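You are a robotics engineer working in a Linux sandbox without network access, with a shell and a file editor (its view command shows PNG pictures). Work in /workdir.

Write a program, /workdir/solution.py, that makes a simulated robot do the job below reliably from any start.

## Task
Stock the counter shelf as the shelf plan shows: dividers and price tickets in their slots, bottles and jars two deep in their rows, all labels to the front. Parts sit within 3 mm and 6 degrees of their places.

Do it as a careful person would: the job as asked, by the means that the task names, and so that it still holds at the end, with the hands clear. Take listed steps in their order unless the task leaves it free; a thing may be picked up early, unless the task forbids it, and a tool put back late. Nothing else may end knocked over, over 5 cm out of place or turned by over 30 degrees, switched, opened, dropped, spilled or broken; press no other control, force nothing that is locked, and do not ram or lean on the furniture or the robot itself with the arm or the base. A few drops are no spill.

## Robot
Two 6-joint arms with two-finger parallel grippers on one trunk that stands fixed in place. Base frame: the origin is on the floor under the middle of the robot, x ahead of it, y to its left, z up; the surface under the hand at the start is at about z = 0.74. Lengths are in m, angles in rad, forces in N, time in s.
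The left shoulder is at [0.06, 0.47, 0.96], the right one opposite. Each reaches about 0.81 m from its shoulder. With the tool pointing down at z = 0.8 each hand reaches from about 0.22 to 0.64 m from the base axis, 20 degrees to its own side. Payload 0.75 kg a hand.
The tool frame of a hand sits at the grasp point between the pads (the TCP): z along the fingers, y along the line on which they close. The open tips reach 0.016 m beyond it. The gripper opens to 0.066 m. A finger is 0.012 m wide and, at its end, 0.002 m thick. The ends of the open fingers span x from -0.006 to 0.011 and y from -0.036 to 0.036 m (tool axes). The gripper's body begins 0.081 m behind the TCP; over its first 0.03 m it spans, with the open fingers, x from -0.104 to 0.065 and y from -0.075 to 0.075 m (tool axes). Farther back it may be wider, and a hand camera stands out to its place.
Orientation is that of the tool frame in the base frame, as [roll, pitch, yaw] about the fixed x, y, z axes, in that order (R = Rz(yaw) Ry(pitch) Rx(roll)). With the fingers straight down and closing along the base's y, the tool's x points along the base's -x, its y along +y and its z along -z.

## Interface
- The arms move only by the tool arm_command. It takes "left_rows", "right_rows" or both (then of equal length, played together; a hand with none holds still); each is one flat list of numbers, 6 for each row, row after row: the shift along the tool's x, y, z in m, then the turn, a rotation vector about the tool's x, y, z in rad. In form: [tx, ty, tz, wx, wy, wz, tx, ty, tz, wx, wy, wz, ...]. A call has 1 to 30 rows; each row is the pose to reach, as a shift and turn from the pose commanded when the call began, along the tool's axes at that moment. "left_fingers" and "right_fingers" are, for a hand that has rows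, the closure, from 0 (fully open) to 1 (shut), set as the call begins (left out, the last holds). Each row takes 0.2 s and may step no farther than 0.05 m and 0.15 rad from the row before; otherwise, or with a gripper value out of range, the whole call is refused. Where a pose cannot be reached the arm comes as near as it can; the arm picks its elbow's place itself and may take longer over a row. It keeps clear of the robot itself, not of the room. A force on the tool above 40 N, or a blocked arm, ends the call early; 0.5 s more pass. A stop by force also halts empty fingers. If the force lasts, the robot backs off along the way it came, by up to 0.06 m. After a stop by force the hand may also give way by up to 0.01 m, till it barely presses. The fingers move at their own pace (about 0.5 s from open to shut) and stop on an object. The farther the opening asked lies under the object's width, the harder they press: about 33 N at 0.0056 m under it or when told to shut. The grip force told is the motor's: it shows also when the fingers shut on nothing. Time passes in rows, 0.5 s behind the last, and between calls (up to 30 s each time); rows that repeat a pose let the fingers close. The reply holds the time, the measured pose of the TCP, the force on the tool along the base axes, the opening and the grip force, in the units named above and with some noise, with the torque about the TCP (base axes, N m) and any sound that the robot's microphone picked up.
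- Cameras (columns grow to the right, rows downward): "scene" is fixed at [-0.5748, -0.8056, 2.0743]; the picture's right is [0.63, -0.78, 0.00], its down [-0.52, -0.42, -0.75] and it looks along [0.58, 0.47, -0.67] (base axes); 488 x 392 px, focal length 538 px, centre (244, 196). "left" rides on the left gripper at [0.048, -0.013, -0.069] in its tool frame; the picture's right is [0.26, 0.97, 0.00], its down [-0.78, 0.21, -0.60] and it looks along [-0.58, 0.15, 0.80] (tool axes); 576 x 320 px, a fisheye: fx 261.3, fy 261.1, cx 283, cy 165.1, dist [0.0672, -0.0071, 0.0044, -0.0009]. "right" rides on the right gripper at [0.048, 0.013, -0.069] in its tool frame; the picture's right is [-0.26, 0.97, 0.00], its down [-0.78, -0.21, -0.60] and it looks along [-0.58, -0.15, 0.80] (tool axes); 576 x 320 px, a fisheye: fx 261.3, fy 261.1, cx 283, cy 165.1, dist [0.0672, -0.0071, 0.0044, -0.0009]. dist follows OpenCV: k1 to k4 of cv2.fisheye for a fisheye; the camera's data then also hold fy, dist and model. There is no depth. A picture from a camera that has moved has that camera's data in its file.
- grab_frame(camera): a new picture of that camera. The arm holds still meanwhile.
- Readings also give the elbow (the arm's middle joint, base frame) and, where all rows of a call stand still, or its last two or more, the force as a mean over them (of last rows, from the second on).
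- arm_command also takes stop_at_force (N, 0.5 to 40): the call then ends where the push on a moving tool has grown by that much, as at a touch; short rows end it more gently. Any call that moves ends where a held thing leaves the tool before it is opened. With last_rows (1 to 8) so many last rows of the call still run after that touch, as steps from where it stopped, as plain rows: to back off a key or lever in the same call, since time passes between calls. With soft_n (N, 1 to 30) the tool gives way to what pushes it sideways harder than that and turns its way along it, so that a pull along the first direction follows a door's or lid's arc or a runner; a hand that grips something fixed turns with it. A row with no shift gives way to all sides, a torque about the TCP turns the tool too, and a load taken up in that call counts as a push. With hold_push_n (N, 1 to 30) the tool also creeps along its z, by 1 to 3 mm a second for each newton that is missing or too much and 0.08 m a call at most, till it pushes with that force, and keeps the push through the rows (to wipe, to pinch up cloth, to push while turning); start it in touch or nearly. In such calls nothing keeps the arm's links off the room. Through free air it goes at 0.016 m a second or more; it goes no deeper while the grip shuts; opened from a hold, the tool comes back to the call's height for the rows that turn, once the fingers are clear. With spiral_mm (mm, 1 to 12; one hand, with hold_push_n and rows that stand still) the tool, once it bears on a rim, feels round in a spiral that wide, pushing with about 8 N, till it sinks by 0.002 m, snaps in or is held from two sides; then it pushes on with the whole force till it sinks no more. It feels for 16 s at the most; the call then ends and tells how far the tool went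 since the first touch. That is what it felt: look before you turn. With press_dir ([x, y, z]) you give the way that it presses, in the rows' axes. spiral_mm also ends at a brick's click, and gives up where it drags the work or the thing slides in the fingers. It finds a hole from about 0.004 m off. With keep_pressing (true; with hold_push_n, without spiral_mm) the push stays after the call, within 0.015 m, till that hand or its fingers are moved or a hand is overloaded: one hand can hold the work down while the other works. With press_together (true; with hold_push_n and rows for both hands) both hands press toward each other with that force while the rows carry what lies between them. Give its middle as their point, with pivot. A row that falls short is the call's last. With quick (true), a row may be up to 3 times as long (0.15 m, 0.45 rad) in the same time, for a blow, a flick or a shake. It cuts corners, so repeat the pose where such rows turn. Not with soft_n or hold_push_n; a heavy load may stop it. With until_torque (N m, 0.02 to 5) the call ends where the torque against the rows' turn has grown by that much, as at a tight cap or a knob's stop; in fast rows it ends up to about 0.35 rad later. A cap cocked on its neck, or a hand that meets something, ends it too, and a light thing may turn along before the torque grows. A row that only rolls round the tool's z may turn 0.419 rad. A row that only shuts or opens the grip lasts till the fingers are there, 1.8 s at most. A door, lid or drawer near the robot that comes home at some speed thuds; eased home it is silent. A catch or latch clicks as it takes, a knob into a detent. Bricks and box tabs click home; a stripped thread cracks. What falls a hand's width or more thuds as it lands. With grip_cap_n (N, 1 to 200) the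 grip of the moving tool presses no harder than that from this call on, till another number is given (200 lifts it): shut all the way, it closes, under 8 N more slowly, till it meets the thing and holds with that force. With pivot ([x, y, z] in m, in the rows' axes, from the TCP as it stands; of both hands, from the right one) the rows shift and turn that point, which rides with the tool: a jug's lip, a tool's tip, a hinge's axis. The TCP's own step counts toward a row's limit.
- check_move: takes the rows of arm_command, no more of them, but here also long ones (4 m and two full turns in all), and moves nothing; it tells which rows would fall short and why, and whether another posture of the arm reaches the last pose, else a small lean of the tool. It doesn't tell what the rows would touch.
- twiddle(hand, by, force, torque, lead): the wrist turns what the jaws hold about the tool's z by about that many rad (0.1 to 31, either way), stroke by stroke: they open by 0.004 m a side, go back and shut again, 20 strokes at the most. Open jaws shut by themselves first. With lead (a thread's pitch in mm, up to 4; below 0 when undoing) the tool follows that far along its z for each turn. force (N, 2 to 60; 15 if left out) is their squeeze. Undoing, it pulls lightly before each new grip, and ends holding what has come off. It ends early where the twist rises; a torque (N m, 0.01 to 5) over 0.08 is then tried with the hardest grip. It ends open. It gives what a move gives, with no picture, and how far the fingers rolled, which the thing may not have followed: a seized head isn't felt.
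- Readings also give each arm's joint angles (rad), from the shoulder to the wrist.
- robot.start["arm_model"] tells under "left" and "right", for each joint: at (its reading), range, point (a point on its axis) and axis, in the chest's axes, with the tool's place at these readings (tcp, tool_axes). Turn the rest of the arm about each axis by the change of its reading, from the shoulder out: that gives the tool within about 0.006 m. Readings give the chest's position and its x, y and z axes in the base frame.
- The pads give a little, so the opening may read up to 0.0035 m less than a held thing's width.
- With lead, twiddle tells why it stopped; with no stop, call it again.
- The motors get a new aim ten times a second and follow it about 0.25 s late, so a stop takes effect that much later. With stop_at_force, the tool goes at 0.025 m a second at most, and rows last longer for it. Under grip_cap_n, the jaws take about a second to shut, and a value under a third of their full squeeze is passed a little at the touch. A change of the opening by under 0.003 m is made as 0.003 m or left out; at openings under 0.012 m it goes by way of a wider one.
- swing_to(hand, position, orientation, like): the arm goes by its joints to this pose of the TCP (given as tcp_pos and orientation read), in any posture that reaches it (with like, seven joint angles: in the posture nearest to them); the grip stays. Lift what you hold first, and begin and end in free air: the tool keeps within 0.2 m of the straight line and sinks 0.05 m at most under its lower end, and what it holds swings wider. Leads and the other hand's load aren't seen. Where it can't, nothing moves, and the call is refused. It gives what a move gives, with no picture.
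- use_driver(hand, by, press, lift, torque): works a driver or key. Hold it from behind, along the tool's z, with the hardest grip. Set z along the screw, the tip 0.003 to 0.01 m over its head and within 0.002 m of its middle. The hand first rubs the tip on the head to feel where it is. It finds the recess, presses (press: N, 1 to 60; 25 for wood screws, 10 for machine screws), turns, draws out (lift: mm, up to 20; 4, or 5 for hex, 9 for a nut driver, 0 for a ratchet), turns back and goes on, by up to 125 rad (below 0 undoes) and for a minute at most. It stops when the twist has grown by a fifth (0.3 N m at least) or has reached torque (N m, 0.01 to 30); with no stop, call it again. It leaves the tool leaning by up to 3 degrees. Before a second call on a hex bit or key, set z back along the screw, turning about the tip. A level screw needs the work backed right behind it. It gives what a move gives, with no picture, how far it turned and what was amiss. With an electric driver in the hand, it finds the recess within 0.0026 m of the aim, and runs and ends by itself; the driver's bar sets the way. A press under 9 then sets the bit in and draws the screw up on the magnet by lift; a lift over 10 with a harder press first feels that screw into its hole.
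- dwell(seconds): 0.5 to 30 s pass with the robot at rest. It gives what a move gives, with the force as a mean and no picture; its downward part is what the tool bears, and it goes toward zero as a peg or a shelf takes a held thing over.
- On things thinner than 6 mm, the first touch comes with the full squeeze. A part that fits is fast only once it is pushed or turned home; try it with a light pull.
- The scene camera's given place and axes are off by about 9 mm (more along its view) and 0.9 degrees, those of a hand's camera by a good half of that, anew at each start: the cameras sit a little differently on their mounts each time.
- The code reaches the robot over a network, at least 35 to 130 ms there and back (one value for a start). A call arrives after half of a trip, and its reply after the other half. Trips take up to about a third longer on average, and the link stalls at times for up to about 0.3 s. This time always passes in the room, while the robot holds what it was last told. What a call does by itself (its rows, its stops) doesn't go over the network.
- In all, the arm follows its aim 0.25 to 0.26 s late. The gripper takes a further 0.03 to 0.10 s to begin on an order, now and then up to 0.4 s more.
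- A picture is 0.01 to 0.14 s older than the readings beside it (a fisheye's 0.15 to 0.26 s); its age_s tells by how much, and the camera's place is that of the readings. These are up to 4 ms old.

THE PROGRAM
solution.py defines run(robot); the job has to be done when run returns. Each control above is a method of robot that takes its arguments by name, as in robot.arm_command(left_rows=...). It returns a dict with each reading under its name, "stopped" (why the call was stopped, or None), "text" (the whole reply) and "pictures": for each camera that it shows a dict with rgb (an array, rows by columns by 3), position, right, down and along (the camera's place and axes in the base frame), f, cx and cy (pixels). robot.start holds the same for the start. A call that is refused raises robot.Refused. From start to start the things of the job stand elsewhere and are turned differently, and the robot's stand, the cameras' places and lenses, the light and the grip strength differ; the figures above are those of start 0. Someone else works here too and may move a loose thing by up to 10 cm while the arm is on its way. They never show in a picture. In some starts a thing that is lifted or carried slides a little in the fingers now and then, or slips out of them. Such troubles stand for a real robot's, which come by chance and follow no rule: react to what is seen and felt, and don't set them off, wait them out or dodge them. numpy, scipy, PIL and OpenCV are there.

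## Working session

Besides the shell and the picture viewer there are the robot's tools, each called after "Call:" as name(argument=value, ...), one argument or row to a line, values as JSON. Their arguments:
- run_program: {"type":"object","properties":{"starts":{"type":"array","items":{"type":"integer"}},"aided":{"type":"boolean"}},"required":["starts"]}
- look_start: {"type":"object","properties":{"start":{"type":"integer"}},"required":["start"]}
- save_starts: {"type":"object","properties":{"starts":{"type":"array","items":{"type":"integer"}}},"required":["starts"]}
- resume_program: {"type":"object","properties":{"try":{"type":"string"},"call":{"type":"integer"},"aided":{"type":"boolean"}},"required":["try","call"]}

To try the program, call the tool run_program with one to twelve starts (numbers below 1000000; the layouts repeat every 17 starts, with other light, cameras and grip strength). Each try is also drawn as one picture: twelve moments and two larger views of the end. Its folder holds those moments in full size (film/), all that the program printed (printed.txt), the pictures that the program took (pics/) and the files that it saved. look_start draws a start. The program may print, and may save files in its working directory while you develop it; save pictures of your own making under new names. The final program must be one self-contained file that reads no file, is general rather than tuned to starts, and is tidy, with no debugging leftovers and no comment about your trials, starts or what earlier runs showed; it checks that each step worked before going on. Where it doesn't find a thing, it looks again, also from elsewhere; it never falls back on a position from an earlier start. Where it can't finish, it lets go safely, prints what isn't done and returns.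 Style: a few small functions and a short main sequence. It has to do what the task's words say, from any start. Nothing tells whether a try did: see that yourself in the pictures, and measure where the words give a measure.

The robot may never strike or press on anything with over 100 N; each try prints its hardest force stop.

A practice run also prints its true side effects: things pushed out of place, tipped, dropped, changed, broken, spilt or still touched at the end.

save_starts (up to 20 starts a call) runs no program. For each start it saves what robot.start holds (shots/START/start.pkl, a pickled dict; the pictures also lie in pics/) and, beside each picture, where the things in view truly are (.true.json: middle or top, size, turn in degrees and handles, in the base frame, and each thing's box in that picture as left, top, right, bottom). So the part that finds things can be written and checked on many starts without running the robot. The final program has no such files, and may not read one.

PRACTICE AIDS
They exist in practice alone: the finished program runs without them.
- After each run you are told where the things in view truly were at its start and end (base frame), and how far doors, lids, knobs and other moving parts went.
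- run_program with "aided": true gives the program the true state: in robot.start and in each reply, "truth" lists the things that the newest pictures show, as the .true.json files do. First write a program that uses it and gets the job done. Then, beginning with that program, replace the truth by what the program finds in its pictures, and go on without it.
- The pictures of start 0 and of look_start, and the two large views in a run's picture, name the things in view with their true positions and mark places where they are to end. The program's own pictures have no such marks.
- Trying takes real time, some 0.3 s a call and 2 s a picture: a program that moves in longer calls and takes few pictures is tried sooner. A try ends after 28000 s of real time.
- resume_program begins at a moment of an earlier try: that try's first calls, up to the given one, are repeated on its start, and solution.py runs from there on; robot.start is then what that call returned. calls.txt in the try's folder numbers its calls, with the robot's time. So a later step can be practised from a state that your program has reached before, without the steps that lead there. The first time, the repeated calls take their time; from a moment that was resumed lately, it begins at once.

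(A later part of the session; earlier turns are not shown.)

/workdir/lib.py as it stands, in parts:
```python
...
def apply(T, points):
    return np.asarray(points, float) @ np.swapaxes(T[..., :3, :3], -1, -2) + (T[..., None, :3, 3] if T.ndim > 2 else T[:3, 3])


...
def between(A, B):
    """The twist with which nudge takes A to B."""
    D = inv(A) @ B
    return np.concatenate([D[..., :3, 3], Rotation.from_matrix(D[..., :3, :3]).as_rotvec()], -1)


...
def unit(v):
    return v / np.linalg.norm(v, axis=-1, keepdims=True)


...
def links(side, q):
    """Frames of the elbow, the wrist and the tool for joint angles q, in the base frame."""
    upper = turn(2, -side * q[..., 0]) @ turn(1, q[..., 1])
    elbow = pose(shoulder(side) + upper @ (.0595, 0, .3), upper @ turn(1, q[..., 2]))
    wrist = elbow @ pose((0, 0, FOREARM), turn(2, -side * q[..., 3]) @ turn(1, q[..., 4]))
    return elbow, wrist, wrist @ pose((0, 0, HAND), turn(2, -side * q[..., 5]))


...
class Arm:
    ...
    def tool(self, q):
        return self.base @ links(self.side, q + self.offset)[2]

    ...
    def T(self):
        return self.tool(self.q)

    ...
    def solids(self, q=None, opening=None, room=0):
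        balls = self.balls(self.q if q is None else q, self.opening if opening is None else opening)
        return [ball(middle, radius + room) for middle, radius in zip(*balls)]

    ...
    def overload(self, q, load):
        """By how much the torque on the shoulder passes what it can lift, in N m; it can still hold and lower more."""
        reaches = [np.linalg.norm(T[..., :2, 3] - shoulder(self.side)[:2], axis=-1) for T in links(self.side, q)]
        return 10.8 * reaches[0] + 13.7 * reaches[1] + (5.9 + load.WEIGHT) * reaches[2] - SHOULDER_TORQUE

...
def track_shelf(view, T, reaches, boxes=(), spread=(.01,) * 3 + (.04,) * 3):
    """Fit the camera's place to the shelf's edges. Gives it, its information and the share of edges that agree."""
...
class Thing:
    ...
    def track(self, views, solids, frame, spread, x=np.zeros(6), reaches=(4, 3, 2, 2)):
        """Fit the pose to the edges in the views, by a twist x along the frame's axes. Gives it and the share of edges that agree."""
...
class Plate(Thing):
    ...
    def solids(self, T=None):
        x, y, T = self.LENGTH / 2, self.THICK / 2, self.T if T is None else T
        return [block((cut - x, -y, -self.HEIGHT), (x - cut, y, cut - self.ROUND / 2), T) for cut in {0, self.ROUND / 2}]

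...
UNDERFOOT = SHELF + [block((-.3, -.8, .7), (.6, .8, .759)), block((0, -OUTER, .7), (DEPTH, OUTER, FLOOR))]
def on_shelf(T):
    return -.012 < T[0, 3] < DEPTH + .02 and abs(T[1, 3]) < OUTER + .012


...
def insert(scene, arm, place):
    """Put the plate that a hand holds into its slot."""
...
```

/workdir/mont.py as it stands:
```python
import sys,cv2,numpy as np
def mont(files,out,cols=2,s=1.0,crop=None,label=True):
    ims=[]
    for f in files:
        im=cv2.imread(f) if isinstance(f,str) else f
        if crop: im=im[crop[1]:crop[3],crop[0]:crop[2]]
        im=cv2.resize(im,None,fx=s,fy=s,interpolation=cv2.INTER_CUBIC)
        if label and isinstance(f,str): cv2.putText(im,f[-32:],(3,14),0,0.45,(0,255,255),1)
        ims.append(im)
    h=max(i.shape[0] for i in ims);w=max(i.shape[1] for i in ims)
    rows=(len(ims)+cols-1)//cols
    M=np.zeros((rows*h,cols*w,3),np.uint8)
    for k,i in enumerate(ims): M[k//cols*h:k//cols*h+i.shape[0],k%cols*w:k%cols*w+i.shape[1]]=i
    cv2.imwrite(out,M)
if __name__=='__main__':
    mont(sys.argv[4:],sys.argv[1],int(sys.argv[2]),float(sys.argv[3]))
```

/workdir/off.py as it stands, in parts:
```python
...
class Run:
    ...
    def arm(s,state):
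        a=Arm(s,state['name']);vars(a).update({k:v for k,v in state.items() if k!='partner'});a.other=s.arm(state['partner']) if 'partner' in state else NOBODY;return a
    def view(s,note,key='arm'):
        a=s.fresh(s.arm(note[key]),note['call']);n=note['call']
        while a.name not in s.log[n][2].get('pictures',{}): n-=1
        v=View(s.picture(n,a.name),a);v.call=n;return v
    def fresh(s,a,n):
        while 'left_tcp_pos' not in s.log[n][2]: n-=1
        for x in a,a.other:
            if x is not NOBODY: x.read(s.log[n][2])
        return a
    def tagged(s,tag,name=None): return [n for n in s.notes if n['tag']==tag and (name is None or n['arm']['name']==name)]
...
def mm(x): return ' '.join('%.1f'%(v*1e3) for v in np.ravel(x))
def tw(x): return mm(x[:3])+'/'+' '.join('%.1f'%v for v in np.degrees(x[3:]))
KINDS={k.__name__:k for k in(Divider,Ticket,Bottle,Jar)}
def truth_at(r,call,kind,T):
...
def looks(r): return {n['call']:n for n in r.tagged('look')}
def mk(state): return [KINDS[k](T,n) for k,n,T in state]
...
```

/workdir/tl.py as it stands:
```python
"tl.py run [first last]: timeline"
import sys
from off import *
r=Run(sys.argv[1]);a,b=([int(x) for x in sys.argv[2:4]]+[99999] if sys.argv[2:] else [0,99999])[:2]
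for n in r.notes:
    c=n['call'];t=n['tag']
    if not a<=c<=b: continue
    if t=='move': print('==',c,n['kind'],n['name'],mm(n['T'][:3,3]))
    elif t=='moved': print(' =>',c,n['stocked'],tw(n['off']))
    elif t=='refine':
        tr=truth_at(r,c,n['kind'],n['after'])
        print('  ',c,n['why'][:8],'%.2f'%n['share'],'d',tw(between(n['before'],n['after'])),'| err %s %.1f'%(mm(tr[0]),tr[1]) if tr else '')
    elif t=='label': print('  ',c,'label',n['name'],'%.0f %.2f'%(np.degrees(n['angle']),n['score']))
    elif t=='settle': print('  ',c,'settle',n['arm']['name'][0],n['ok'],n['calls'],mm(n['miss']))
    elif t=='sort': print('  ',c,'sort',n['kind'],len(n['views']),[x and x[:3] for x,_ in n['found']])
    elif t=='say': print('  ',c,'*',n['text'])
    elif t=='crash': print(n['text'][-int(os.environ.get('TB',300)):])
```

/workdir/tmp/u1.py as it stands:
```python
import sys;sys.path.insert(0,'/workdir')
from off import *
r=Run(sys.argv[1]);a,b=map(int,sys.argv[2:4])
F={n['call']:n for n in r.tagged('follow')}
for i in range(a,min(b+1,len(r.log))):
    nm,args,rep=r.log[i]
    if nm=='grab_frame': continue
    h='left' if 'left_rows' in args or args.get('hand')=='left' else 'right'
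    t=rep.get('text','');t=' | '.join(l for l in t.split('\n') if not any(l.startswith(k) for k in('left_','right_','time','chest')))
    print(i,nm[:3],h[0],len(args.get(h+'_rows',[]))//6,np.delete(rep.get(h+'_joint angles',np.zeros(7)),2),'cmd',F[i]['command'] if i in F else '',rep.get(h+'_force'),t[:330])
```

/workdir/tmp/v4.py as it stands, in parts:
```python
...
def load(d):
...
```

```bash
cd /workdir && export OMP_NUM_THREADS=1 OPENBLAS_NUM_THREADS=1 && cat > tmp/b6.py <<'E'
"container moves in short: from, grasp, touches, overload, estimate vs truth"
import sys;sys.path.insert(0,'/workdir')
from off import *
for g in sys.argv[1].split(','):
  for d in sorted(glob.glob('/workdir/runs/'+g)):
    r=Run(d);print(d[-11:]);row=None
    for n in r.notes:
        t=n['tag']
        if t=='move': row=dict(c=n['call'],k=n['kind'][0]+n['name'][0] if n['kind'] in('Jar','Bottle') else None,fr='%.0f,%.0f'%tuple(n['T'][:2,3]*100),g='',ns=0,ov=np.nan,tr='',dead='',ins='')
        if not row or not row['k'] or (len(sys.argv)>2 and row['k'][0] not in sys.argv[2]): continue
        if t=='say' and n['text'].startswith('pick'): w=n['text'].split();row['g']='%s%s%s%s'%(w[1],w[3],w[-1][0],w[5])
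        if t=='settle' and n['load']:
            a=r.arm(n['arm']);row['ns']+=1;row['ov']=a.overload(a.q,KINDS[n['load']]);row['air']=('' if n['ok'] else '!')+mm(n['miss'])
        if t=='refine' and n['why']=='inspect':
            tr=truth_at(r,n['call'],n['kind'],n['after']);x=between(n['before'],n['after'])
            if abs(x).max()>1e-5: row['ins']='ins '+'%.0f/%.1f'%(np.linalg.norm(x[:3])*1e3,np.degrees(np.linalg.norm(x[3:5])))
        if t=='refine' and n['why']=='set_down':
            tr=truth_at(r,n['call'],n['kind'],n['after']);P=np.round((n['after'][:2,3]-(.055,0))/(.07,.08))*(.07,.08)+(.055,0)
            row['to']='%.0f,%.0f'%tuple(P*100);row['dead']='dead '+mm(n['before'][:2,3]-P)+' est '+mm(n['after'][:2,3]-P)
            if tr and np.linalg.norm(tr[0])<.012: row['tr']='true %.0f %.0f %.0f°'%(*(n['after'][:2,3]-P-tr[0][:2])*1e3,tr[2]['yaw']+90)
        if t=='moved':
            if row['g']: print(' ',row['c'],row['k'],row['fr'],row['g'],'>',row.get('to'),'n%d ov%.1f'%(row['ns'],row['ov']),row['ins'],row['dead'],'%.0f°'%np.degrees(n['off'][5]),row['tr'],'+' if n['stocked'] else '-')
            row=None
E
python3 tmp/b6.py 022_start97,022_start89,022_start92 | cut -c1-150
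```

```text
022_start97
  355 Bc 14,28 l60u-42 > 12,8 n1 ov0.8  dead 0.4 0.0 est 1.3 -4.1 -1° true 1 -5 1° -
  385 Bc 13,8 l80o-26 > 6,16 n2 ov0.1  dead -0.6 -0.4 est 0.6 -2.2 57° true 0 -1 57° -
  419 Bc 6,16 l60u7 > 12,8 n1 ov0.6  dead -0.2 1.1 est 1.9 1.4 -0° true 1 1 1° -
  445 Bc 13,8 l70o-20 > 6,16 n2 ov0.0  dead 1.1 0.3 est 0.6 -0.7 49° true -0 -0 51° -
  477 Bc 6,16 l80o19 > 12,8 n1 ov0.2  dead 0.2 0.8 est 0.5 0.5 0° true 1 1 1° +
  499 Bc 16,35 l50o4 > 12,16 n1 ov-0.5  dead 0.5 -0.2 est -0.7 -1.4 -3° true 0 -1 -1° -
  526 Bc 12,16 l50o-23 > None n0 ovnan   -3°  -
  547 Bc 12,16 l80u-53 > 12,16 n1 ov-0.6  dead -0.6 0.5 est 0.4 -0.5 -2° true 0 -1 0° +
  572 Bc 21,26 l80o-16 > None n0 ovnan   4°  -
  596 Bc 21,26 l70u-4 > 6,16 n1 ov0.4  dead 0.8 -0.7 est 1.3 -0.6 41° true 1 -2 44° -
  624 Bc 6,16 l40o11 > 6,8 n1 ov-0.5  dead -0.3 -0.7 est -1.6 -0.6 -0° true -1 -0 2° -
  650 Bc 5,8 l40o-30 > 6,8 n1 ov-0.4  dead -0.3 0.1 est -3.9 -2.1 1° true -3 -2 2° -
  676 Bc 5,8 l40o-29 > 6,8 n1 ov-0.4  dead 0.4 -0.7 est -0.6 -0.8 -0° true -0 -1 1° +
  699 Bc 23,33 l80o-8 > None n0 ovnan   -68°  -
  724 Bc 23,33 l80u-5 > 6,16 n1 ov-0.6  dead -0.5 0.4 est -0.2 -0.1 -45° true 1 -0 -43° -
  751 Bc 5,16 l40o-25 > 6,16 n1 ov-0.5  dead 0.8 0.3 est 0.1 -0.8 -0° true 1 -1 1° -
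  774 Bc 6,16 l40o-0 > 6,16 n2 ov-1.4  dead -1.2 -0.4 est -1.5 -0.8 -2° true -1 -0 2° -
  806 Bc 5,16 l40o-2 > 6,16 n1 ov-1.4  dead -0.4 1.1 est -0.1 -0.9 0° true -0 -0 4° +
  829 Jt -9,-37 r50o38 > 12,0 n1 ov1.1  dead -1.0 1.7 est -1.4 2.5 1° true -1 2 0° -
  864 Jt 12,0 r70u51 > 6,-16 n2 ov0.3  dead 0.2 0.2 est 1.0 -1.2 60° true 0 -1 58° -
  901 Jt 6,-16 r50u90 > 12,0 n1 ov1.2  dead 1.6 1.2 est -0.1 1.0 4° true -1 1 2° +
  934 Jh -6,-30 r60u-37 > 12,-8 n1 ov-0.2  dead 0.2 -0.8 est -1.2 -1.0 -0° true -1 -1 -1° -
  965 Jh 12,-8 r60u15 > 12,-8 n1 ov-0.2  dead -1.3 -0.0 est -2.0 -0.4 0° true -3 -1 1° -
  994 Jh 12,-8 r60u15 > 12,-8 n1 ov-0.2  dead -0.7 -0.2 est -1.1 -0.5 0° true -2 -1 1° +
  1023 Jh -1,-41 r40u33 > 6,-8 n1 ov-1.2  dead -0.1 -0.2 est -0.9 -0.5 1° true -1 0 -1° +
  1054 Jc 2,-33 r40u52 > 12,-16 n2 ov-0.8  dead 0.8 -0.5 est -0.4 -1.5 4° true -1 -2 4° -
  1088 Jc 12,-16 r40u14 > 12,-16 n1 ov-0.7  dead -0.5 0.5 est -0.6 -0.4 0° true -2 0 0° +
  1116 Jc 7,-44 r40u-28 > 6,-16 n1 ov-2.4  dead -0.6 -0.1 est -2.2 0.5 1°  -
  1147 Jc 5,-16 r40u11 > 6,-16 n1 ov-2.4  dead -0.6 0.2 est -1.4 0.3 0°  +
  1176 Jt 10,-36 r40u-12 > 6,0 n1 ov0.3  dead -0.2 -0.6 est -1.2 -1.3 0°  -
  1206 Jt 5,-0 r50u65 > None n0 ovnan   16°  -
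  1295 Jt 6,0 r70u5 > 6,0 n1 ov1.0  dead 3.2 4.1 est 3.0 3.8 2°  -
  1326 Jt 6,0 r50u57 > None n0 ovnan   21°  -
  1372 Jt 7,0 r70o8 > 6,0 n1 ov1.1  dead 2.9 2.6 est 3.4 4.0 1°  -
  1406 Jt 6,0 r70o11 > 6,0 n1 ov1.1  dead 0.3 0.6 est 0.2 0.8 -19°  -
  1435 Jt 6,0 r30o56 > 6,0 n1 ov1.0  dead 0.1 1.2 est 0.1 0.1 -2°  +
022_start89
  391 Bc 7,28 l40u-82 > 6,32 n2 ov-1.8 ins 3/0.1 dead 15.1 -37.9 est 14.7 -39.0 24° true 15 -40 26° -
  421 Bc 7,28 l90u-11 > 12,8 n1 ov2.1  dead 0.6 0.3 est 1.6 -0.0 0° true 2 0 2° +
  447 Bc 9,35 l80o-1 > 12,16 n1 ov0.6 ins 1/1.3 dead -0.9 0.7 est 1.7 1.0 -2° true 2 1 0° -
  473 Bc 13,16 l80o-27 > 6,32 n1 ov0.2  dead 31.3 35.7 est 31.7 35.7 71° true 30 35 72° -
  498 Bc 9,36 l60u16 > 12,16 n1 ov1.0  dead 0.3 -0.1 est 0.6 2.7 -1° true 1 3 1° -
  524 Bc 13,16 l80o-26 > 6,32 n1 ov0.1  dead 31.4 37.2 est 31.3 37.4 70° true 30 37 72° -
  548 Bc 9,36 l60u15 > 12,16 n1 ov1.0  dead -1.0 -0.2 est -1.1 1.7 -1° true 0 2 1° +
  576 Bc 15,27 l80o-21 > 6,8 n1 ov0.9  dead 0.6 0.7 est 0.2 0.8 0° true 0 1 0° +
  604 Bc 16,34 l50u-57 > None n0 ovnan   -70°  -
  647 Bc 16,34 l60u-51 > 6,16 n2 ov-0.6  dead 0.1 0.3 est -1.1 -0.2 -48° true 0 0 -44° -
  679 Bc 5,16 l60u-68 > 6,16 n2 ov-0.4  dead 0.9 0.1 est -1.6 -2.8 1° true 0 -3 3° -
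  706 Bc 5,16 l90u-64 > 6,16 n3 ov-0.6  dead 0.4 0.1 est -0.7 -2.7 0° true 0 -2 1° -
  741 Bc 5,16 l90u-65 > 6,16 n1 ov-0.6  dead -0.0 0.6 est -0.2 -2.2 -0° true 0 -2 1° -
  765 Bc 5,16 l90u-65 > 6,16 n1 ov-0.6  dead 0.2 0.0 est -1.4 -1.0 1° true -3 -1 2° +
  788 Jt -1,-36 r40o33 > 12,0 n1 ov-0.2  dead -0.0 -0.7 est -0.1 1.2 0° true 0 0 -2° +
  817 Jh 3,-28 r40u-48 > 12,-8 n1 ov-0.9  dead -0.1 -0.4 est 0.4 -0.7 2° true 0 -1 0° +
  844 Jh 7,-39 r40u37 > 6,-8 n1 ov-2.6  dead -0.6 0.7 est -0.7 2.2 1° true -1 1 0° -
  868 Jh 5,-8 r40u1 > 6,-8 n1 ov-2.5  dead 0.4 -0.3 est 1.0 -0.7 2° true 1 -1 -1° +
  890 Jc 10,-31 r40u52 > 12,-16 n2 ov-1.8  dead -0.4 0.8 est -1.1 1.4 -0° true 0 1 0° -
  920 Jc 12,-16 r40u35 > 12,-16 n2 ov-1.9  dead 0.5 0.7 est -0.8 0.0 -0° true -0 0 0° +
  948 Jc 15,-42 r40u16 > 6,-16 n2 ov-3.3 ins 4/0.2 dead -0.4 -0.9 est -2.5 0.8 1°  -
  978 Jc 5,-16 r40u46 > 6,-16 n1 ov-3.6  dead 0.2 -0.3 est -0.9 1.6 -0°  -
  1005 Jc 5,-16 r40u45 > 6,-16 n1 ov-3.6  dead 0.3 -0.4 est 1.4 0.3 -1°  +
  1030 Jt 18,-35 r30u-14 > 6,0 n1 ov-1.0  dead -0.1 0.2 est -0.6 0.3 1°  +
  1079 Bc 5,16 l50o-54 > 6,16 n3 ov-0.5  dead -0.9 -0.4 est -1.5 0.6 -2° true -2 1 0° +
022_start92
  400 Bc 18,36 l60u0 > 12,8 n1 ov1.4 ins 7/0.7 dead -0.4 0.3 est -0.8 0.7 -5° true -1 -0 -4° -
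  430 Bc 12,8 l50o-30 > 12,8 n1 ov1.8  dead -1.0 0.9 est -4.8 2.5 0° true -4 3 1° -
  456 Bc 12,8 l50o-55 > 12,8 n1 ov1.8  dead -0.3 2.3 est -3.4 5.8 0° true -3 6 1° -
  486 Bc 12,9 l50o-55 > 12,8 n1 ov1.8  dead 0.3 1.6 est -1.4 3.3 -0° true -2 4 1° -
  512 Bc 12,8 l80o-25 > 6,16 n2 ov0.9  dead 0.1 -0.6 est -0.4 -2.3 51° true -1 -2 51° -
  545 Bc 5,16 l60u-4 > 12,8 n1 ov1.5  dead -1.7 -0.1 est -1.5 0.2 0° true -2 1 0° +
  570 Bc 20,29 l80o-16 > 12,16 n1 ov-0.3  dead 0.2 1.1 est -0.9 1.5 0° true -0 1 1° -
  598 Bc 12,16 l80o-25 > 12,16 n2 ov-0.4  dead -0.8 0.6 est -2.3 -1.0 -1° true -2 -1 1° -
  627 Bc 12,16 l80o-26 > 12,16 n1 ov-0.4  dead -0.2 -0.3 est -0.7 0.4 1° true -0 0 2° +
  649 Bc 26,38 l80u-1 > 6,16 n2 ov0.9 ins 4/0.1 dead 0.2 0.0 est -2.9 -2.8 -7° true -2 -2 -6° -
  682 Bc 5,16 l80o-62 > 6,8 n1 ov-0.5  dead -0.5 0.5 est -0.7 -1.1 1° true -1 -1 1° +
  705 Bc 28,31 l70o-35 > 20,40 n1 ov1.5  dead -11.4 -39.4 est -10.7 -38.8 -8° true -10 -38 -11° -
  732 Bc 18,36 l50u-33 > 6,16 n1 ov-1.4  dead -0.9 0.1 est -2.2 1.6 -5° true -3 1 -3° -
  757 Bc 5,16 l40u-65 > 6,16 n2 ov-0.7  dead -0.9 0.6 est 0.4 1.4 2° true 0 1 3° +
  789 Jt -6,-33 r60o-3 > 12,0 n1 ov-0.0 ins 7/0.3 dead -0.4 -0.8 est 0.1 0.1 7° true 1 -1 6° -
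  819 Jt 13,0 r60u22 > 12,0 n1 ov0.1  dead -0.2 -0.5 est -0.2 -0.6 -2° true 0 0 -1° +
  844 Jh -1,-26 r40u-49 > 12,-8 n1 ov-0.6  dead -0.7 -1.0 est -1.1 -1.2 0° true -1 -1 0° -
  868 Jh 12,-8 r40u15 > 12,-8 n1 ov-0.6  dead -0.3 -0.9 est 2.9 -0.3 0° true 2 0 0° -
  890 Jh 13,-8 r40o10 > 12,-8 n1 ov-0.6  dead 0.7 -0.1 est 0.8 -1.6 -2° true 1 -0 0° +
  915 Jh 1,-38 r40u-34 > 6,-8 n1 ov-1.6  dead 0.6 -0.4 est -0.6 1.2 0° true 0 1 0° +
  945 Jc 6,-31 r30u36 > 12,-16 n2 ov-1.1  dead 0.4 0.5 est -0.3 0.3 0° true 0 1 1° +
  978 Jc 8,-43 r30u-105 > 6,-16 n2 ov-1.0  dead 0.9 -0.2 est 0.9 -0.0 0°  +
  1008 Jt 13,-36 r40u-20 > 6,0 n1 ov-0.8  dead 0.3 -0.3 est 1.3 -0.6 -0°  +
```

```bash
cd /workdir && export OMP_NUM_THREADS=1 OPENBLAS_NUM_THREADS=1 && cat > tmp/b7.py <<'E'
"set-downs: all stages of the foot/top in the model, and the estimate/truth after"
import sys;sys.path.insert(0,'/workdir')
from off import *
def rows(g):
  R=[]
  for d in sorted(glob.glob('/workdir/runs/'+g)):
    r=Run(d);st=None
    for n in r.notes:
        if n['tag']=='move': st=None;ns=0;ins=None
        if n['tag']=='refine' and n['why']=='inspect': ins=n
        if n['tag']=='settle' and n['load'] in('Jar','Bottle'): st=n;ns+=1;fol=[]
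        if n['tag']=='follow' and st and n['load']: fol.append(n)
        if n['tag']=='refine' and n['why']=='set_down' and st:
            tr=truth_at(r,n['call'],n['kind'],n['after'])
            k=KINDS[n['kind']];a=r.arm(st['arm']);foot=apply(a.hold,(0,0,-k.HEIGHT));top=a.hold[:3,3]
            est=n['after'][:3,3];true=est-tr[0] if tr and np.linalg.norm(tr[0])<.012 else est*np.nan
            u=unit((est-a.shoulder)*(1,1,0));A=np.array([u,np.cross(Z,u)*a.side,Z])
            c=fol[-1]['call'];h=a.name;seq=[]
            j=c
            while r.log[j][1].get(h+'_fingers') is None: j+=1
            def at(c): r.fresh(a,c);return a.T.copy()
            Ts=[at(st['call']),at(c),at(j-1),at(j)];floor=est[2]-k.HEIGHT
            goal=apply(a.tool(a.target),foot);low=apply(a.tool(a.target+np.eye(6)[1]*.001),foot);arc=(low-goal)/(low-goal)[2];goal=goal-arc*(goal[2]-floor)
            F=[apply(T,foot) for T in Ts];F[0]=F[0]-arc*(F[0][2]-floor)
            ti=truth_at(r,ins['call'],n['kind'],ins['after'])
            R.append(dict(run=d[-3:],call=n['call'],jar=k is Jar,ov=a.overload(a.target,k),ns=ns,presses=len(fol),A=A,F=np.array([A@(f-goal) for f in F])*1e3,top=np.array([A@(apply(T,top)-goal-Z*k.HEIGHT) for T in Ts])*1e3,
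                          est=(A@(est-goal))[:2]*1e3,true=(A@(true-goal))[:2]*1e3,tilt=np.degrees(np.arccos(-Ts[0][2,2])),tool=A@Ts[0][:3,:3],ins_err=A@ti[0]*1e3 if ti and np.linalg.norm(ti[0])<.012 else np.full(3,np.nan),shelf=on_shelf(n['after']),q=a.target,side=a.side,
                          ins_call=ins['call'],dir=d,changed=abs(between(ins['before'],ins['after'])).max()>1e-5))
  return R
if __name__=='__main__':
  for g in sys.argv[1:]:
    R=rows(g);pickle.dump(R,open('/workdir/tmp/b7_%s.pkl'%g[:3],'wb'))
    for jar in 0,1:
        S=[x for x in R if x['jar']==jar and x['shelf']]
        def st(name,f): v=np.array([f(x) for x in S]);print('  %-16s'%name,np.nanmean(v,0).round(1),np.nanstd(v,0).round(2))
        print(g,'BJ'[jar],len(S))
        st('air',lambda x:x['F'][0][:2]);st('press-air',lambda x:x['F'][1]-x['F'][0]);st('relax-press',lambda x:x['F'][2]-x['F'][1]);st('top open-relax',lambda x:x['top'][3]-x['top'][2])
        st('true-press',lambda x:x['true']-x['F'][1][:2]);st('true-relax',lambda x:x['true']-x['F'][2][:2]);st('true',lambda x:x['true']);st('est-true',lambda x:x['est']-x['true'])
E
python3 tmp/b7.py '021*' '022*'
```

```text
021* B 62
  air              [-0. -0.] [0.5  0.81]
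  press-air        [0.7 0.3 0.3] [0.85 1.14 0.73]
  relax-press      [0. 0. 0.] [0. 0. 0.]
  top open-relax   [ 0.1 -0.1 -0.3] [0.24 0.39 0.73]
  true-press       [ 0.3 -0.2] [1.05 1.07]
  true-relax       [ 0.3 -0.2] [1.05 1.07]
  true             [1. 0.] [1.23 1.26]
  est-true         [-0.2  0. ] [0.55 0.62]
021* J 69
  air              [0.1 0. ] [0.45 0.62]
  press-air        [0.1 0.  0.1] [0.71 0.74 1.17]
  relax-press      [0. 0. 0.] [0. 0. 0.]
  top open-relax   [-0.5 -0.  -2. ] [0.65 0.47 2.71]
  true-press       [ 0.3 -0.1] [0.98 0.54]
  true-relax       [ 0.3 -0.1] [0.98 0.54]
  true             [ 0.6 -0. ] [1.08 0.82]
  est-true         [-0.2  0.2] [0.44 0.6 ]
022* B 99
  air              [-0.1 -0.1] [0.52 0.53]
  press-air        [0.9 0.3 0.4] [0.83 0.8  0.75]
  relax-press      [-0.2 -0.2 -0. ] [0.67 0.62 0.29]
  top open-relax   [ 0.1 -0.1  0.1] [0.28 0.54 0.62]
  true-press       [-0.  -0.4] [1.35 1.37]
  true-relax       [ 0.2 -0.3] [1.14 1.21]
  true             [ 0.7 -0.3] [1.57 1.34]
  est-true         [-0.1 -0.2] [0.61 0.69]
022* J 117
  air              [0.1 0. ] [0.5  0.56]
  press-air        [0.4 0.1 0.2] [1.   0.71 1.15]
  relax-press      [-0.  -0.   0.2] [0.47 0.52 0.69]
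  top open-relax   [ 0.1 -0.   0.1] [0.41 0.57 0.53]
  true-press       [-0.2 -0.1] [0.87 0.71]
  true-relax       [-0.1 -0.1] [0.86 0.55]
  true             [ 0.3 -0.1] [1.1  1.08]
  est-true         [-0.  0.] [0.49 0.6 ]
```

```bash
cd /workdir && export OMP_NUM_THREADS=1 OPENBLAS_NUM_THREADS=1 && cat > tmp/b8.py <<'E'
"free in-hand fit at inspect: predicted foot offset, added to the b7 rows"
import sys;sys.path.insert(0,'/workdir')
from off import *
g=sys.argv[1];R=pickle.load(open('/workdir/tmp/b7_%s.pkl'%g,'rb'));runs={}
for x in R:
    if not x['shelf']: continue
    if x['dir'] not in runs: runs={x['dir']:Run(x['dir'])}
    r=runs[x['dir']];n=[n for n in r.tagged('refine') if n['call']==x['ins_call'] and n['why']=='inspect'][0];L=looks(r)
    th=mk(n['things']);t=th.pop(n['index']);t.T=n['after'];G=[s for o in th for s in o.solids()];S=UNDERFOOT+G
    views=[r.view(L[c]) for c in n['views']];sh=[]
    for v in views:
        T,_,share=track_shelf(v,v.T,(5,3,2,2),G+t.solids()+v.screens,(.0015,)*3+(.005,)*3);sh.append(share)
        if share>.6: v.T=T
    x['anch']=sh;foot=lambda T:apply(T,(0,0,-t.HEIGHT))
    for name,vs in('other',views[:1]),('both',views),('own',views[1:]):
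        T,share=t.track(vs,S,t.T,(.0015,.0015,.002,.008,.008,1e-4))
        x['fit_'+name]=x['A']@(foot(T)-foot(t.T))*1e3;x['top_'+name]=x['A']@(T-t.T)[:3,3]*1e3
    x['eye']=x['A']@(views[0].T[:3,3]-foot(t.T))
pickle.dump(R,open('/workdir/tmp/b8_%s.pkl'%g,'wb'))
E
python3 tmp/b8.py 021 & python3 tmp/b8.py 022; wait; cat > tmp/b9.py <<'E'
import pickle,numpy as np
np.set_printoptions(precision=2,suppress=True,linewidth=200)
R=[x for g in('021','022') for x in pickle.load(open('/workdir/tmp/b8_%s.pkl'%g,'rb')) if x['shelf'] and not np.isnan(x['true']).any()]
for jar in 0,1:
    S=[x for x in R if x['jar']==jar];print('BJ'[jar],len(S),'anchored',np.mean([np.array(x['anch'])>.6 for x in S],0))
    for ax in 0,1:
        y=np.array([(x['true'][ax]+x['est'][ax])/2-x['F'][0][ax] for x in S]);out=['%.2f'%y.std()]
        cols=dict(press=lambda x:x['F'][1][ax]-x['F'][0][ax],relax=lambda x:x['F'][2][ax]-x['F'][1][ax],other=lambda x:x['fit_other'][ax],both=lambda x:x['fit_both'][ax],own=lambda x:x['fit_own'][ax],top=lambda x:x['top_both'][ax])
        for use in('press','relax'),('press','relax','other'),('press','relax','both'),('press','relax','own'),('press','relax','both','top'):
            M=np.array([[1]+[cols[c](x) for c in use] for x in S]);w=np.linalg.lstsq(M,y,rcond=None)[0];out.append('%s%s %.2f'%(use[-1],w,(y-M@w).std()))
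        print(' ',ax,*out,sep='\n    ')
E
python3 tmp/b9.py
```

```text
B 161 anchored [0.7  0.14]
 
    0
    1.38
    relax[0.33 0.8  1.1 ] 1.00
    other[0.04 0.89 0.98 0.72] 0.75
    both[0.19 0.85 0.97 0.48] 0.86
    own[0.27 0.8  1.1  0.23] 0.99
    top[0.12 0.86 0.99 0.41 0.25] 0.85
 
    1
    1.46
    relax[-0.24  0.81  1.12] 1.05
    other[-0.37  0.82  1.17  0.45] 0.91
    both[-0.16  0.83  1.17  0.22] 1.01
    own[-0.22  0.76  1.07  0.69] 0.99
    top[-0.16  0.83  1.17  0.21  0.04] 1.01
J 119 anchored [0.69 0.19]
 
    0
    1.09
    relax[0.02 0.84 0.72] 0.86
    other[-0.05  0.85  0.72  0.55] 0.67
    both[0.35 0.78 0.34 0.67] 0.73
    own[0.39 0.72 0.41 0.7 ] 0.71
    top[0.2  0.84 0.39 0.45 0.46] 0.70
 
    1
    1.00
    relax[-0.08  1.    0.89] 0.53
    other[-0.12  0.99  0.86  0.05] 0.53
    both[-0.02  1.02  0.86  0.31] 0.50
    own[-0.01  1.01  0.87  0.32] 0.50
    top[-0.06  1.01  0.87  0.24  0.2 ] 0.49
```

```bash
cd /workdir && export OMP_NUM_THREADS=1 OPENBLAS_NUM_THREADS=1; cat > tmp/b10.py <<'E'
import pickle,numpy as np
np.set_printoptions(precision=2,suppress=True,linewidth=200)
R=[x for g in('021','022') for x in pickle.load(open('/workdir/tmp/b8_%s.pkl'%g,'rb')) if x['shelf'] and not np.isnan(x['true']).any()]
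for jar in 0,1:
  for name,sel in('anch',lambda x:x['anch'][0]>.6),('not',lambda x:x['anch'][0]<=.6):
    S=[x for x in R if x['jar']==jar and sel(x)];Y=[];Fs=[];E=[]
    for x in S:
        y=(.6*x['true']+.4*x['est'])-(x['F'][0]+.85*(x['F'][1]-x['F'][0])+(x['F'][2]-x['F'][1]))[:2]
        e=x['eye'][:2]/np.linalg.norm(x['eye'][:2]);B=np.array([[-e[1],e[0]],e]);Y.append(B@y);Fs.append(np.r_[B@x['fit_other'][:2],x['fit_other'][2]]);E.append(np.r_[np.hypot(*x['eye'][:2]),x['eye'][2]])
    Y,Fs=np.array(Y),np.array(Fs);print('BJ'[jar],name,len(S),'eye',np.mean(E,0),'y',Y.mean(0),Y.std(0),'fit',Fs.mean(0),Fs.std(0))
    for ax in 0,1:
        M=np.c_[np.ones(len(Y)),Fs[:,ax],Fs[:,2]][:,:2+ax];w=np.linalg.lstsq(M,Y[:,ax],rcond=None)[0];print('    ','across depth'.split()[ax],w,'%.2f'%(Y[:,ax]-M@w).std())
  S=[x for x in R if x['jar']==jar]
  # by the closing direction
  Y=[];
  for x in S:
    y=(.6*x['true']+.4*x['est'])-(x['F'][0]+.85*(x['F'][1]-x['F'][0])+(x['F'][2]-x['F'][1]))[:2]
    h=x['tool'][:2,2]/np.linalg.norm(x['tool'][:2,2]);Y.append((h@y,np.array([-h[1],h[0]])@y,x['tilt'],x['tool'][2,0]>0,x['F'][1][2],x['ins_err'][2]))
  Y=np.array(Y)
  for lo,hi in(0,45),(45,65),(65,99):
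    for over in 0,1:
        s=Y[(Y[:,2]>lo)&(Y[:,2]<=hi)&(Y[:,3]==over)]
        if len(s)>3: print('   tilt',lo,'uo'[over],len(s),'heading, closing, z at press, z err',s[:,[0,1,4,5]].mean(0),s[:,[0,1,4,5]].std(0))
E
python3 tmp/b10.py
```

```text
B anch 113 eye [0.21 0.19] y [0.29 0.24] [0.99 1.03] fit [ 0.41 -0.37 -0.44] [0.93 1.16 0.7 ]
     across [-0.01  0.71] 0.74
     depth [ 0.26  0.53 -0.4 ] 0.82
B not 48 eye [0.21 0.19] y [0.1  0.35] [1.15 1.09] fit [ 0.16 -0.24 -0.26] [0.99 1.01 0.84]
     across [-0.01  0.69] 0.93
     depth [0.58 0.46 0.44] 0.85
   tilt 0 u 34 heading, closing, z at press, z err [-0.4  -0.36  0.5   0.56] [1.35 0.7  0.61 0.68]
   tilt 0 o 10 heading, closing, z at press, z err [-0.1  -0.3  -0.39  0.44] [0.55 0.85 0.67 0.46]
   tilt 45 u 38 heading, closing, z at press, z err [ 0.5  -0.21  0.47  0.48] [0.77 1.12 0.51 0.58]
   tilt 45 o 13 heading, closing, z at press, z err [-0.43 -0.27  0.42  0.13] [0.73 0.86 0.86 0.66]
   tilt 65 u 16 heading, closing, z at press, z err [ 0.75 -0.67  0.38  0.58] [1.08 0.79 0.78 0.72]
   tilt 65 o 50 heading, closing, z at press, z err [ 0.32 -0.37  0.28  0.59] [1.2  0.92 0.85 0.83]
J anch 82 eye [0.25 0.14] y [ 0.05 -0.02] [0.88 0.55] fit [-0.21 -1.16 -0.2 ] [0.88 0.89 0.77]
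     across [0.17 0.6 ] 0.70
     depth [ 0.08  0.13 -0.19] 0.53
J not 37 eye [0.24 0.13] y [0.07 0.15] [0.82 0.54] fit [-0.02 -0.56 -0.07] [1.07 1.26 0.96]
     across [0.07 0.42] 0.68
     depth [ 0.19  0.08 -0.19] 0.50
   tilt 0 u 67 heading, closing, z at press, z err [ 0.17 -0.12  0.09  0.5 ] [0.87 0.43 0.48 0.56]
   tilt 0 o 10 heading, closing, z at press, z err [-0.29 -0.14  0.29  0.88] [1.16 0.47 0.56 0.49]
   tilt 45 u 15 heading, closing, z at press, z err [-0.59 -0.08  0.64  0.64] [0.6 0.4 1.9 0.5]
   tilt 45 o 16 heading, closing, z at press, z err [ 0.33 -0.2   0.4   0.81] [0.37 0.44 0.48 0.58]
   tilt 65 u 9 heading, closing, z at press, z err [-0.14  0.31  0.57  0.73] [1.38 0.36 1.83 0.64]
```

```bash
cd /workdir && export OMP_NUM_THREADS=1 OPENBLAS_NUM_THREADS=1 && python3 tl.py 022_start97 1195 1345 | cut -c1-170 | grep -v " sort " | head -70; python3 tmp/u1.py 022_start97 1206 1224 | cut -c1-170
```

```text
   1200 settle r True 5 0.8 -0.0 -1.4
   1206 set_down 0.85 d 0.7 -1.0 1.0/-0.0 0.0 -0.0 | err -70.2 -2.3 1.0 -1.7
   1206 label tandoori 0 0.72
 => 1206 False 1.3 -1.2 1.0/-0.0 0.0 0.3
== 1206 Jar tandoori 53.8 -1.3 859.0
   1206 * pick r tilt 50 heading 65 cam under
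   1210 take 0.65 d -1.4 0.6 -0.4/-0.0 -0.0 -0.0 | err -69.6 -0.9 0.6 -1.7
   1215 settle r False 4 0.4 1.2 -2.3
 => 1217 False -1.0 0.5 61.4/-0.1 0.5 15.8
   1217 * TROUBLE the right arm finds no clear way @move_container>set_down>carry>go
== 1218 Jar tandoori 56.1 1.2 926.3
 => 1218 False -1.2 1.1 68.3/-0.2 0.5 16.4
   1218 * TROUBLE the right arm finds no clear way @move_container>set_down>carry>go
== 1219 Jar tandoori 56.4 1.3 927.0
 => 1219 False -1.3 1.4 69.0/-0.2 0.5 16.4
   1219 * TROUBLE the right arm finds no clear way @move_container>set_down>carry>go
== 1220 Jar tandoori 56.6 1.3 927.3
 => 1220 False -1.3 1.6 69.3/-0.2 0.5 16.4
   1220 * TROUBLE the right arm finds no clear way @move_container>set_down>carry>go
   1284 review 0.74 d -1.7 -0.9 0.4/-0.1 0.1 -0.1 | err 0.3 1.1 -0.4 0.1
   1284 review 0.76 d -1.2 -1.3 0.2/-0.1 0.1 -0.3 | err 0.0 0.4 -0.1 -0.1
   1284 review 0.72 d -0.1 0.1 0.2/0.4 0.1 -0.0 | err 0.5 0.1 -0.0 -0.2
   1284 review 0.80 d -0.4 -0.5 0.3/-0.2 -0.0 -0.3 | err 0.3 0.6 -0.1 -0.1
   1284 review 0.70 d -0.1 0.3 -0.3/0.0 0.0 -0.0 | err -0.2 -0.4 0.5 -0.8
   1284 review 0.71 d -0.2 -0.5 -0.1/0.0 0.0 -0.0 | err 0.4 0.1 0.6 1.5
   1284 review 0.66 d -0.6 -0.4 -0.2/-0.0 0.0 -0.0 | err 1.0 0.2 -0.2 0.3
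   1284 review 0.70 d 0.2 -0.3 -0.4/0.0 0.0 -0.0 | err 0.5 0.3 0.4 -0.8
   1284 review 0.68 d -0.9 0.5 0.1/-0.0 -0.0 -0.0 | err -0.5 -0.7 1.1 1.8
   1284 review 0.63 d -0.6 -0.1 -0.8/-0.0 0.0 -0.0 | err -69.5 0.9 0.3 0.5
   1284 review 0.70 d 0.7 -0.5 1.1/-0.0 0.0 -0.0 | err -0.1 -0.1 0.6 -1.7
   1284 review 0.72 d -0.1 0.6 -0.7/0.1 -0.0 0.0 | err 0.2 0.2 0.6 -1.4
   1284 review 0.75 d -0.5 0.0 0.1/0.0 0.1 -0.0 | err -0.0 -0.2 0.8 -4.0
== 1295 Jar tandoori 60.2 3.1 859.5
   1297 look_clo 0.76 d 0.7 -0.2 -0.4/-0.0 0.0 -0.0 | err -63.1 1.9 1.1 88.0
   1297 label tandoori -75 0.90
   1297 * pick r tilt 70 heading 5 cam under
   1300 take 0.68 d 0.5 0.2 -0.1/0.0 -0.0 0.0 | err -62.8 1.5 1.0 13.0
   1305 settle r False 4 1.5 0.0 -2.0
   1311 inspect 0.77 d 0.0 0.0 0.0/-0.0 -0.0 -0.0 | err -63.5 2.9 59.0 -1.9
   1311 label tandoori 2 0.80
   1318 settle r True 5 0.2 0.2 2.5
   1326 set_down 0.72 d 0.3 -0.2 0.9/-0.0 0.0 -0.0 | err -66.1 2.8 0.9 -1.3
   1326 label tandoori 1 0.76
 => 1326 False -3.8 3.0 0.9/-0.0 0.0 1.7
== 1326 Jar tandoori 58.0 3.8 858.9
   1326 * pick r tilt 50 heading 57 cam under
   1331 take 0.85 d -1.6 0.5 0.1/-0.0 -0.0 -0.0 | err -65.6 4.4 0.9 -0.3
   1336 settle r False 4 -0.3 1.8 -2.0
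 => 1338 False -3.7 6.2 62.1/-0.5 -0.2 21.0
   1338 * TROUBLE the right arm finds no clear way @move_container>set_down>carry>go
== 1339 Jar tandoori 61.5 4.7 923.0
 => 1339 False -4.7 6.5 65.0/-0.5 -0.1 21.1
   1339 * TROUBLE the right arm finds no clear way @move_container>set_down>carry>go
== 1340 Jar tandoori 61.7 4.7 923.4
 => 1340 False -4.7 6.7 65.4/-0.4 -0.0 21.1
   1340 * TROUBLE the right arm finds no clear way @move_container>set_down>carry>go
== 1341 Jar tandoori 62.0 4.6 923.8
 => 1341 False -4.6 7.0 65.8/-0.4 -0.0 21.1
   1341 * TROUBLE the right arm finds no clear way @move_container>set_down>carry>go
1207 arm l 18 [-0.005 -0.607  2.1    0.073  1.651  0.021] cmd [-0.002  -0.6243  2.1027  0.0761  1.6501  0.0272] [3.0, 0.3, 1.3] left joints allow a turn about the tool's 
1208 arm r 2 [ 0.661  0.621  1.328  0.393  0.588 -0.567] cmd  [3.6, 2.5, -1.1] right joints allow a turn about the tool's z of: [3.491, -2.443]
1209 arm r 8 [ 0.576  0.621  1.429  1.012  0.545 -1.318] cmd [ 0.5767  0.553   1.4653  1.0247  0.5253 -1.3349] [3.1, 1.8, -0.4] right joints allow a turn about the tool's
1211 arm r 6 [ 0.607  0.803  1.281  1.04   0.504 -1.332] cmd [ 0.615   0.7632  1.3076  1.0548  0.4851 -1.3443] [-5.1, -4.2, 2.2] right joints allow a turn about the tool'
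1212 arm r 2 [ 0.607  0.803  1.279  1.038  0.504 -1.332] cmd [ 0.615   0.7632  1.3076  1.0548  0.4851 -1.3443] [-4.9, -4.5, 2.9] right joints allow a turn about the tool'
1213 arm r 9 [ 0.613  0.792  1.3    1.066  0.494 -1.356] cmd [ 0.618   0.7532  1.3326  1.0627  0.4765 -1.358 ] [2.1, 0.2, 1.7] right joints allow a turn about the tool's 
1214 arm r 9 [ 0.614  0.782  1.309  1.054  0.489 -1.346] cmd [ 0.618   0.7432  1.3426  1.0566  0.473  -1.3536] [1.5, 1.2, 2.4] right joints allow a turn about the tool's 
1215 arm r 9 [ 0.614  0.775  1.312  1.037  0.494 -1.33 ] cmd [ 0.6175  0.7358  1.35    1.0565  0.4721 -1.3543] [-0.6, -0.4, 2.3] right joints allow a turn about the tool'
1216 arm r 2 [ 0.614  0.777  1.312  1.045  0.492 -1.337] cmd  [-3.2, -1.7, 3.8] right joints allow a turn about the tool's z of: [4.363, -1.745]
1217 arm r 21 [ 0.55   0.784  1.082  0.923  0.867 -1.342] cmd [ 0.5494  0.7198  1.1053  0.928   0.8613 -1.3454] [-5.5, -2.4, -2.4] right joints allow a turn about the too
1218 arm r 2 [ 0.548  0.785  1.056  0.909  0.895 -1.326] cmd [ 0.5478  0.7196  1.093   0.9224  0.8765 -1.3408] [-5.4, -3.0, -3.2] right joints allow a turn about the tool
1219 arm r 2 [ 0.548  0.785  1.054  0.909  0.897 -1.325] cmd [ 0.5478  0.7196  1.093   0.9224  0.8765 -1.3408] [-5.3, -3.6, -2.4] right joints allow a turn about the tool
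1220 arm r 2 [ 0.548  0.785  1.052  0.909  0.897 -1.325] cmd [ 0.5478  0.7196  1.093   0.9224  0.8765 -1.3408] [-5.0, -3.3, -2.4] right joints allow a turn about the tool
1221 arm r 2 [ 0.548  0.785  1.052  0.909  0.897 -1.325] cmd [ 0.5478  0.7196  1.093   0.9224  0.8765 -1.3408] [-5.2, -1.4, -1.8] right joints allow a turn about the tool
1222 arm r 4 [ 0.546  0.784  1.072  0.92   0.885 -1.342] cmd [ 0.5478  0.7266  1.1158  0.9351  0.8632 -1.3618] [0.3, 0.0, -0.6] right joints allow a turn about the tool's
1223 arm r 4 [ 0.546  0.785  1.073  0.927  0.876 -1.354] cmd [ 0.5478  0.7338  1.123   0.945   0.8542 -1.3767] [1.0, 0.1, 0.8] right joints allow a turn about the tool's 
1224 arm r 4 [ 0.546  0.787  1.089  0.941  0.866 -1.375] cmd [ 0.5478  0.7414  1.1297  0.955   0.8454 -1.3917] [0.9, 1.0, 0.6] right joints allow a turn about the tool's 
```

```bash
cd /workdir && export OMP_NUM_THREADS=1 OPENBLAS_NUM_THREADS=1 && cat > tmp/b11.py <<'E'
"command desync: tool-frame residual after unloaded moves with zero bias"
import sys;sys.path.insert(0,'/workdir')
from off import *
for g in sys.argv[1].split(','):
  for d in sorted(glob.glob('/workdir/runs/'+g)):
    r=Run(d);line=d[-3:]
    for h,side in('left',1),('right',-1):
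        F=[n for n in r.tagged('follow') if n['name']==h and not n['load'] and not n['bias'].any() and len(r.log[n['call']][1].get(h+'_rows',[]))>30]
        E=np.array([between(*links(side,np.array([n['target'],n['q']]))[2]) for n in F])
        k=max(len(F)//6,1);line+=' | '+h[0]+' '+' '.join('%.0f'%np.linalg.norm(np.median(E[i:i+k,:3],0)*1e3) for i in range(0,len(F)-k+1,k))
        if len(sys.argv)>2 and h[0]==sys.argv[2]:
            for i in range(0,len(F),8): print(F[i]['call'],tw(np.median(E[i:i+8],0)))
    print(line)
E
python3 tmp/b11.py '021*,022*'; python3 tmp/b11.py 022_start97 r
```

```text
t68 | l 1 1 1 1 0 1 | r 1 0 1 1 1 1
t70 | l 0 1 1 1 1 3 | r 1 1 1 2 2 1
t72 | l 0 1 1 1 1 1 | r 1 1 1 1 1 2
t73 | l 1 2 1 1 1 2 | r 1 1 1 1 1 1
t75 | l 1 1 1 1 1 1 | r 2 1 0 1 1 1
t78 | l 1 1 1 1 1 1 | r 1 0 1 2 2 1
t79 | l 0 1 0 1 1 1 | r 0 1 1 1 1 1
t80 | l 1 1 1 1 0 1 | r 0 1 1 0 1 2
t81 | l 1 1 1 1 1 2 | r 1 1 1 1 2 0
t84 | l 1 1 1 0 1 1 | r 1 2 1 1 1 2
100 | l 1 2 1 2 2 1 | r 1 1 1 3 4 4
101 | l 1 1 1 1 1 1 | r 1 1 1 1 2 1
t85 | l 2 1 0 1 2 1 | r 1 1 2 1 1 1
t87 | l 0 1 0 1 1 1 | r 1 1 1 1 2 3
t88 | l 1 1 2 1 1 1 | r 1 1 1 1 1 1
t89 | l 1 1 0 1 1 1 | r 1 1 1 1 1 1
t92 | l 1 1 1 1 1 1 | r 1 1 1 1 1 1
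t93 | l 1 1 1 1 1 1 | r 1 1 1 0 1 1
t95 | l 0 1 0 1 1 1 | r 1 1 2 1 1 1
t96 | l 1 1 0 0 1 1 | r 1 1 1 1 0 1
t97 | l 1 0 0 0 1 1 | r 1 1 6 8 10 8
t99 | l 2 2 1 0 1 1 | r 1 1 1 1 1 1
30 -0.0 -0.4 -0.0/0.1 0.1 -0.0
58 0.6 0.4 -1.3/0.0 -0.1 -0.0
134 0.3 0.7 -0.9/0.1 0.1 -0.0
238 0.8 0.2 -0.4/0.1 0.1 -0.1
356 0.4 0.5 -0.5/0.0 -0.6 -0.1
478 0.5 0.5 0.8/-0.1 -0.4 -0.3
573 -4.0 0.2 1.7/-0.1 0.0 -0.2
700 -8.6 0.9 2.6/-0.1 0.2 0.0
832 3.3 -0.5 6.9/-0.3 0.3 0.1
939 1.4 2.4 8.1/-0.2 0.7 -0.1
1059 0.7 1.5 8.6/-0.3 0.7 -0.2
1178 -0.9 0.4 8.2/-0.3 0.4 -0.0
1247 -5.6 1.2 7.2/0.0 0.1 -0.1
1275 -3.5 0.2 10.1/0.0 0.2 0.0
1299 -1.9 1.9 8.5/-0.2 0.3 0.1
1374 -8.2 -1.3 8.3/0.1 -0.6 0.3
1479 -2.0 -1.4 10.1/0.0 0.1 -0.1
1506 0.2 0.4 -1.2/-0.1 -0.2 -0.1
1526 -0.1 -1.2 -1.4/0.1 0.1 -0.1
t97 | l 1 0 0 0 1 1 | r 1 1 6 8 10 8
```

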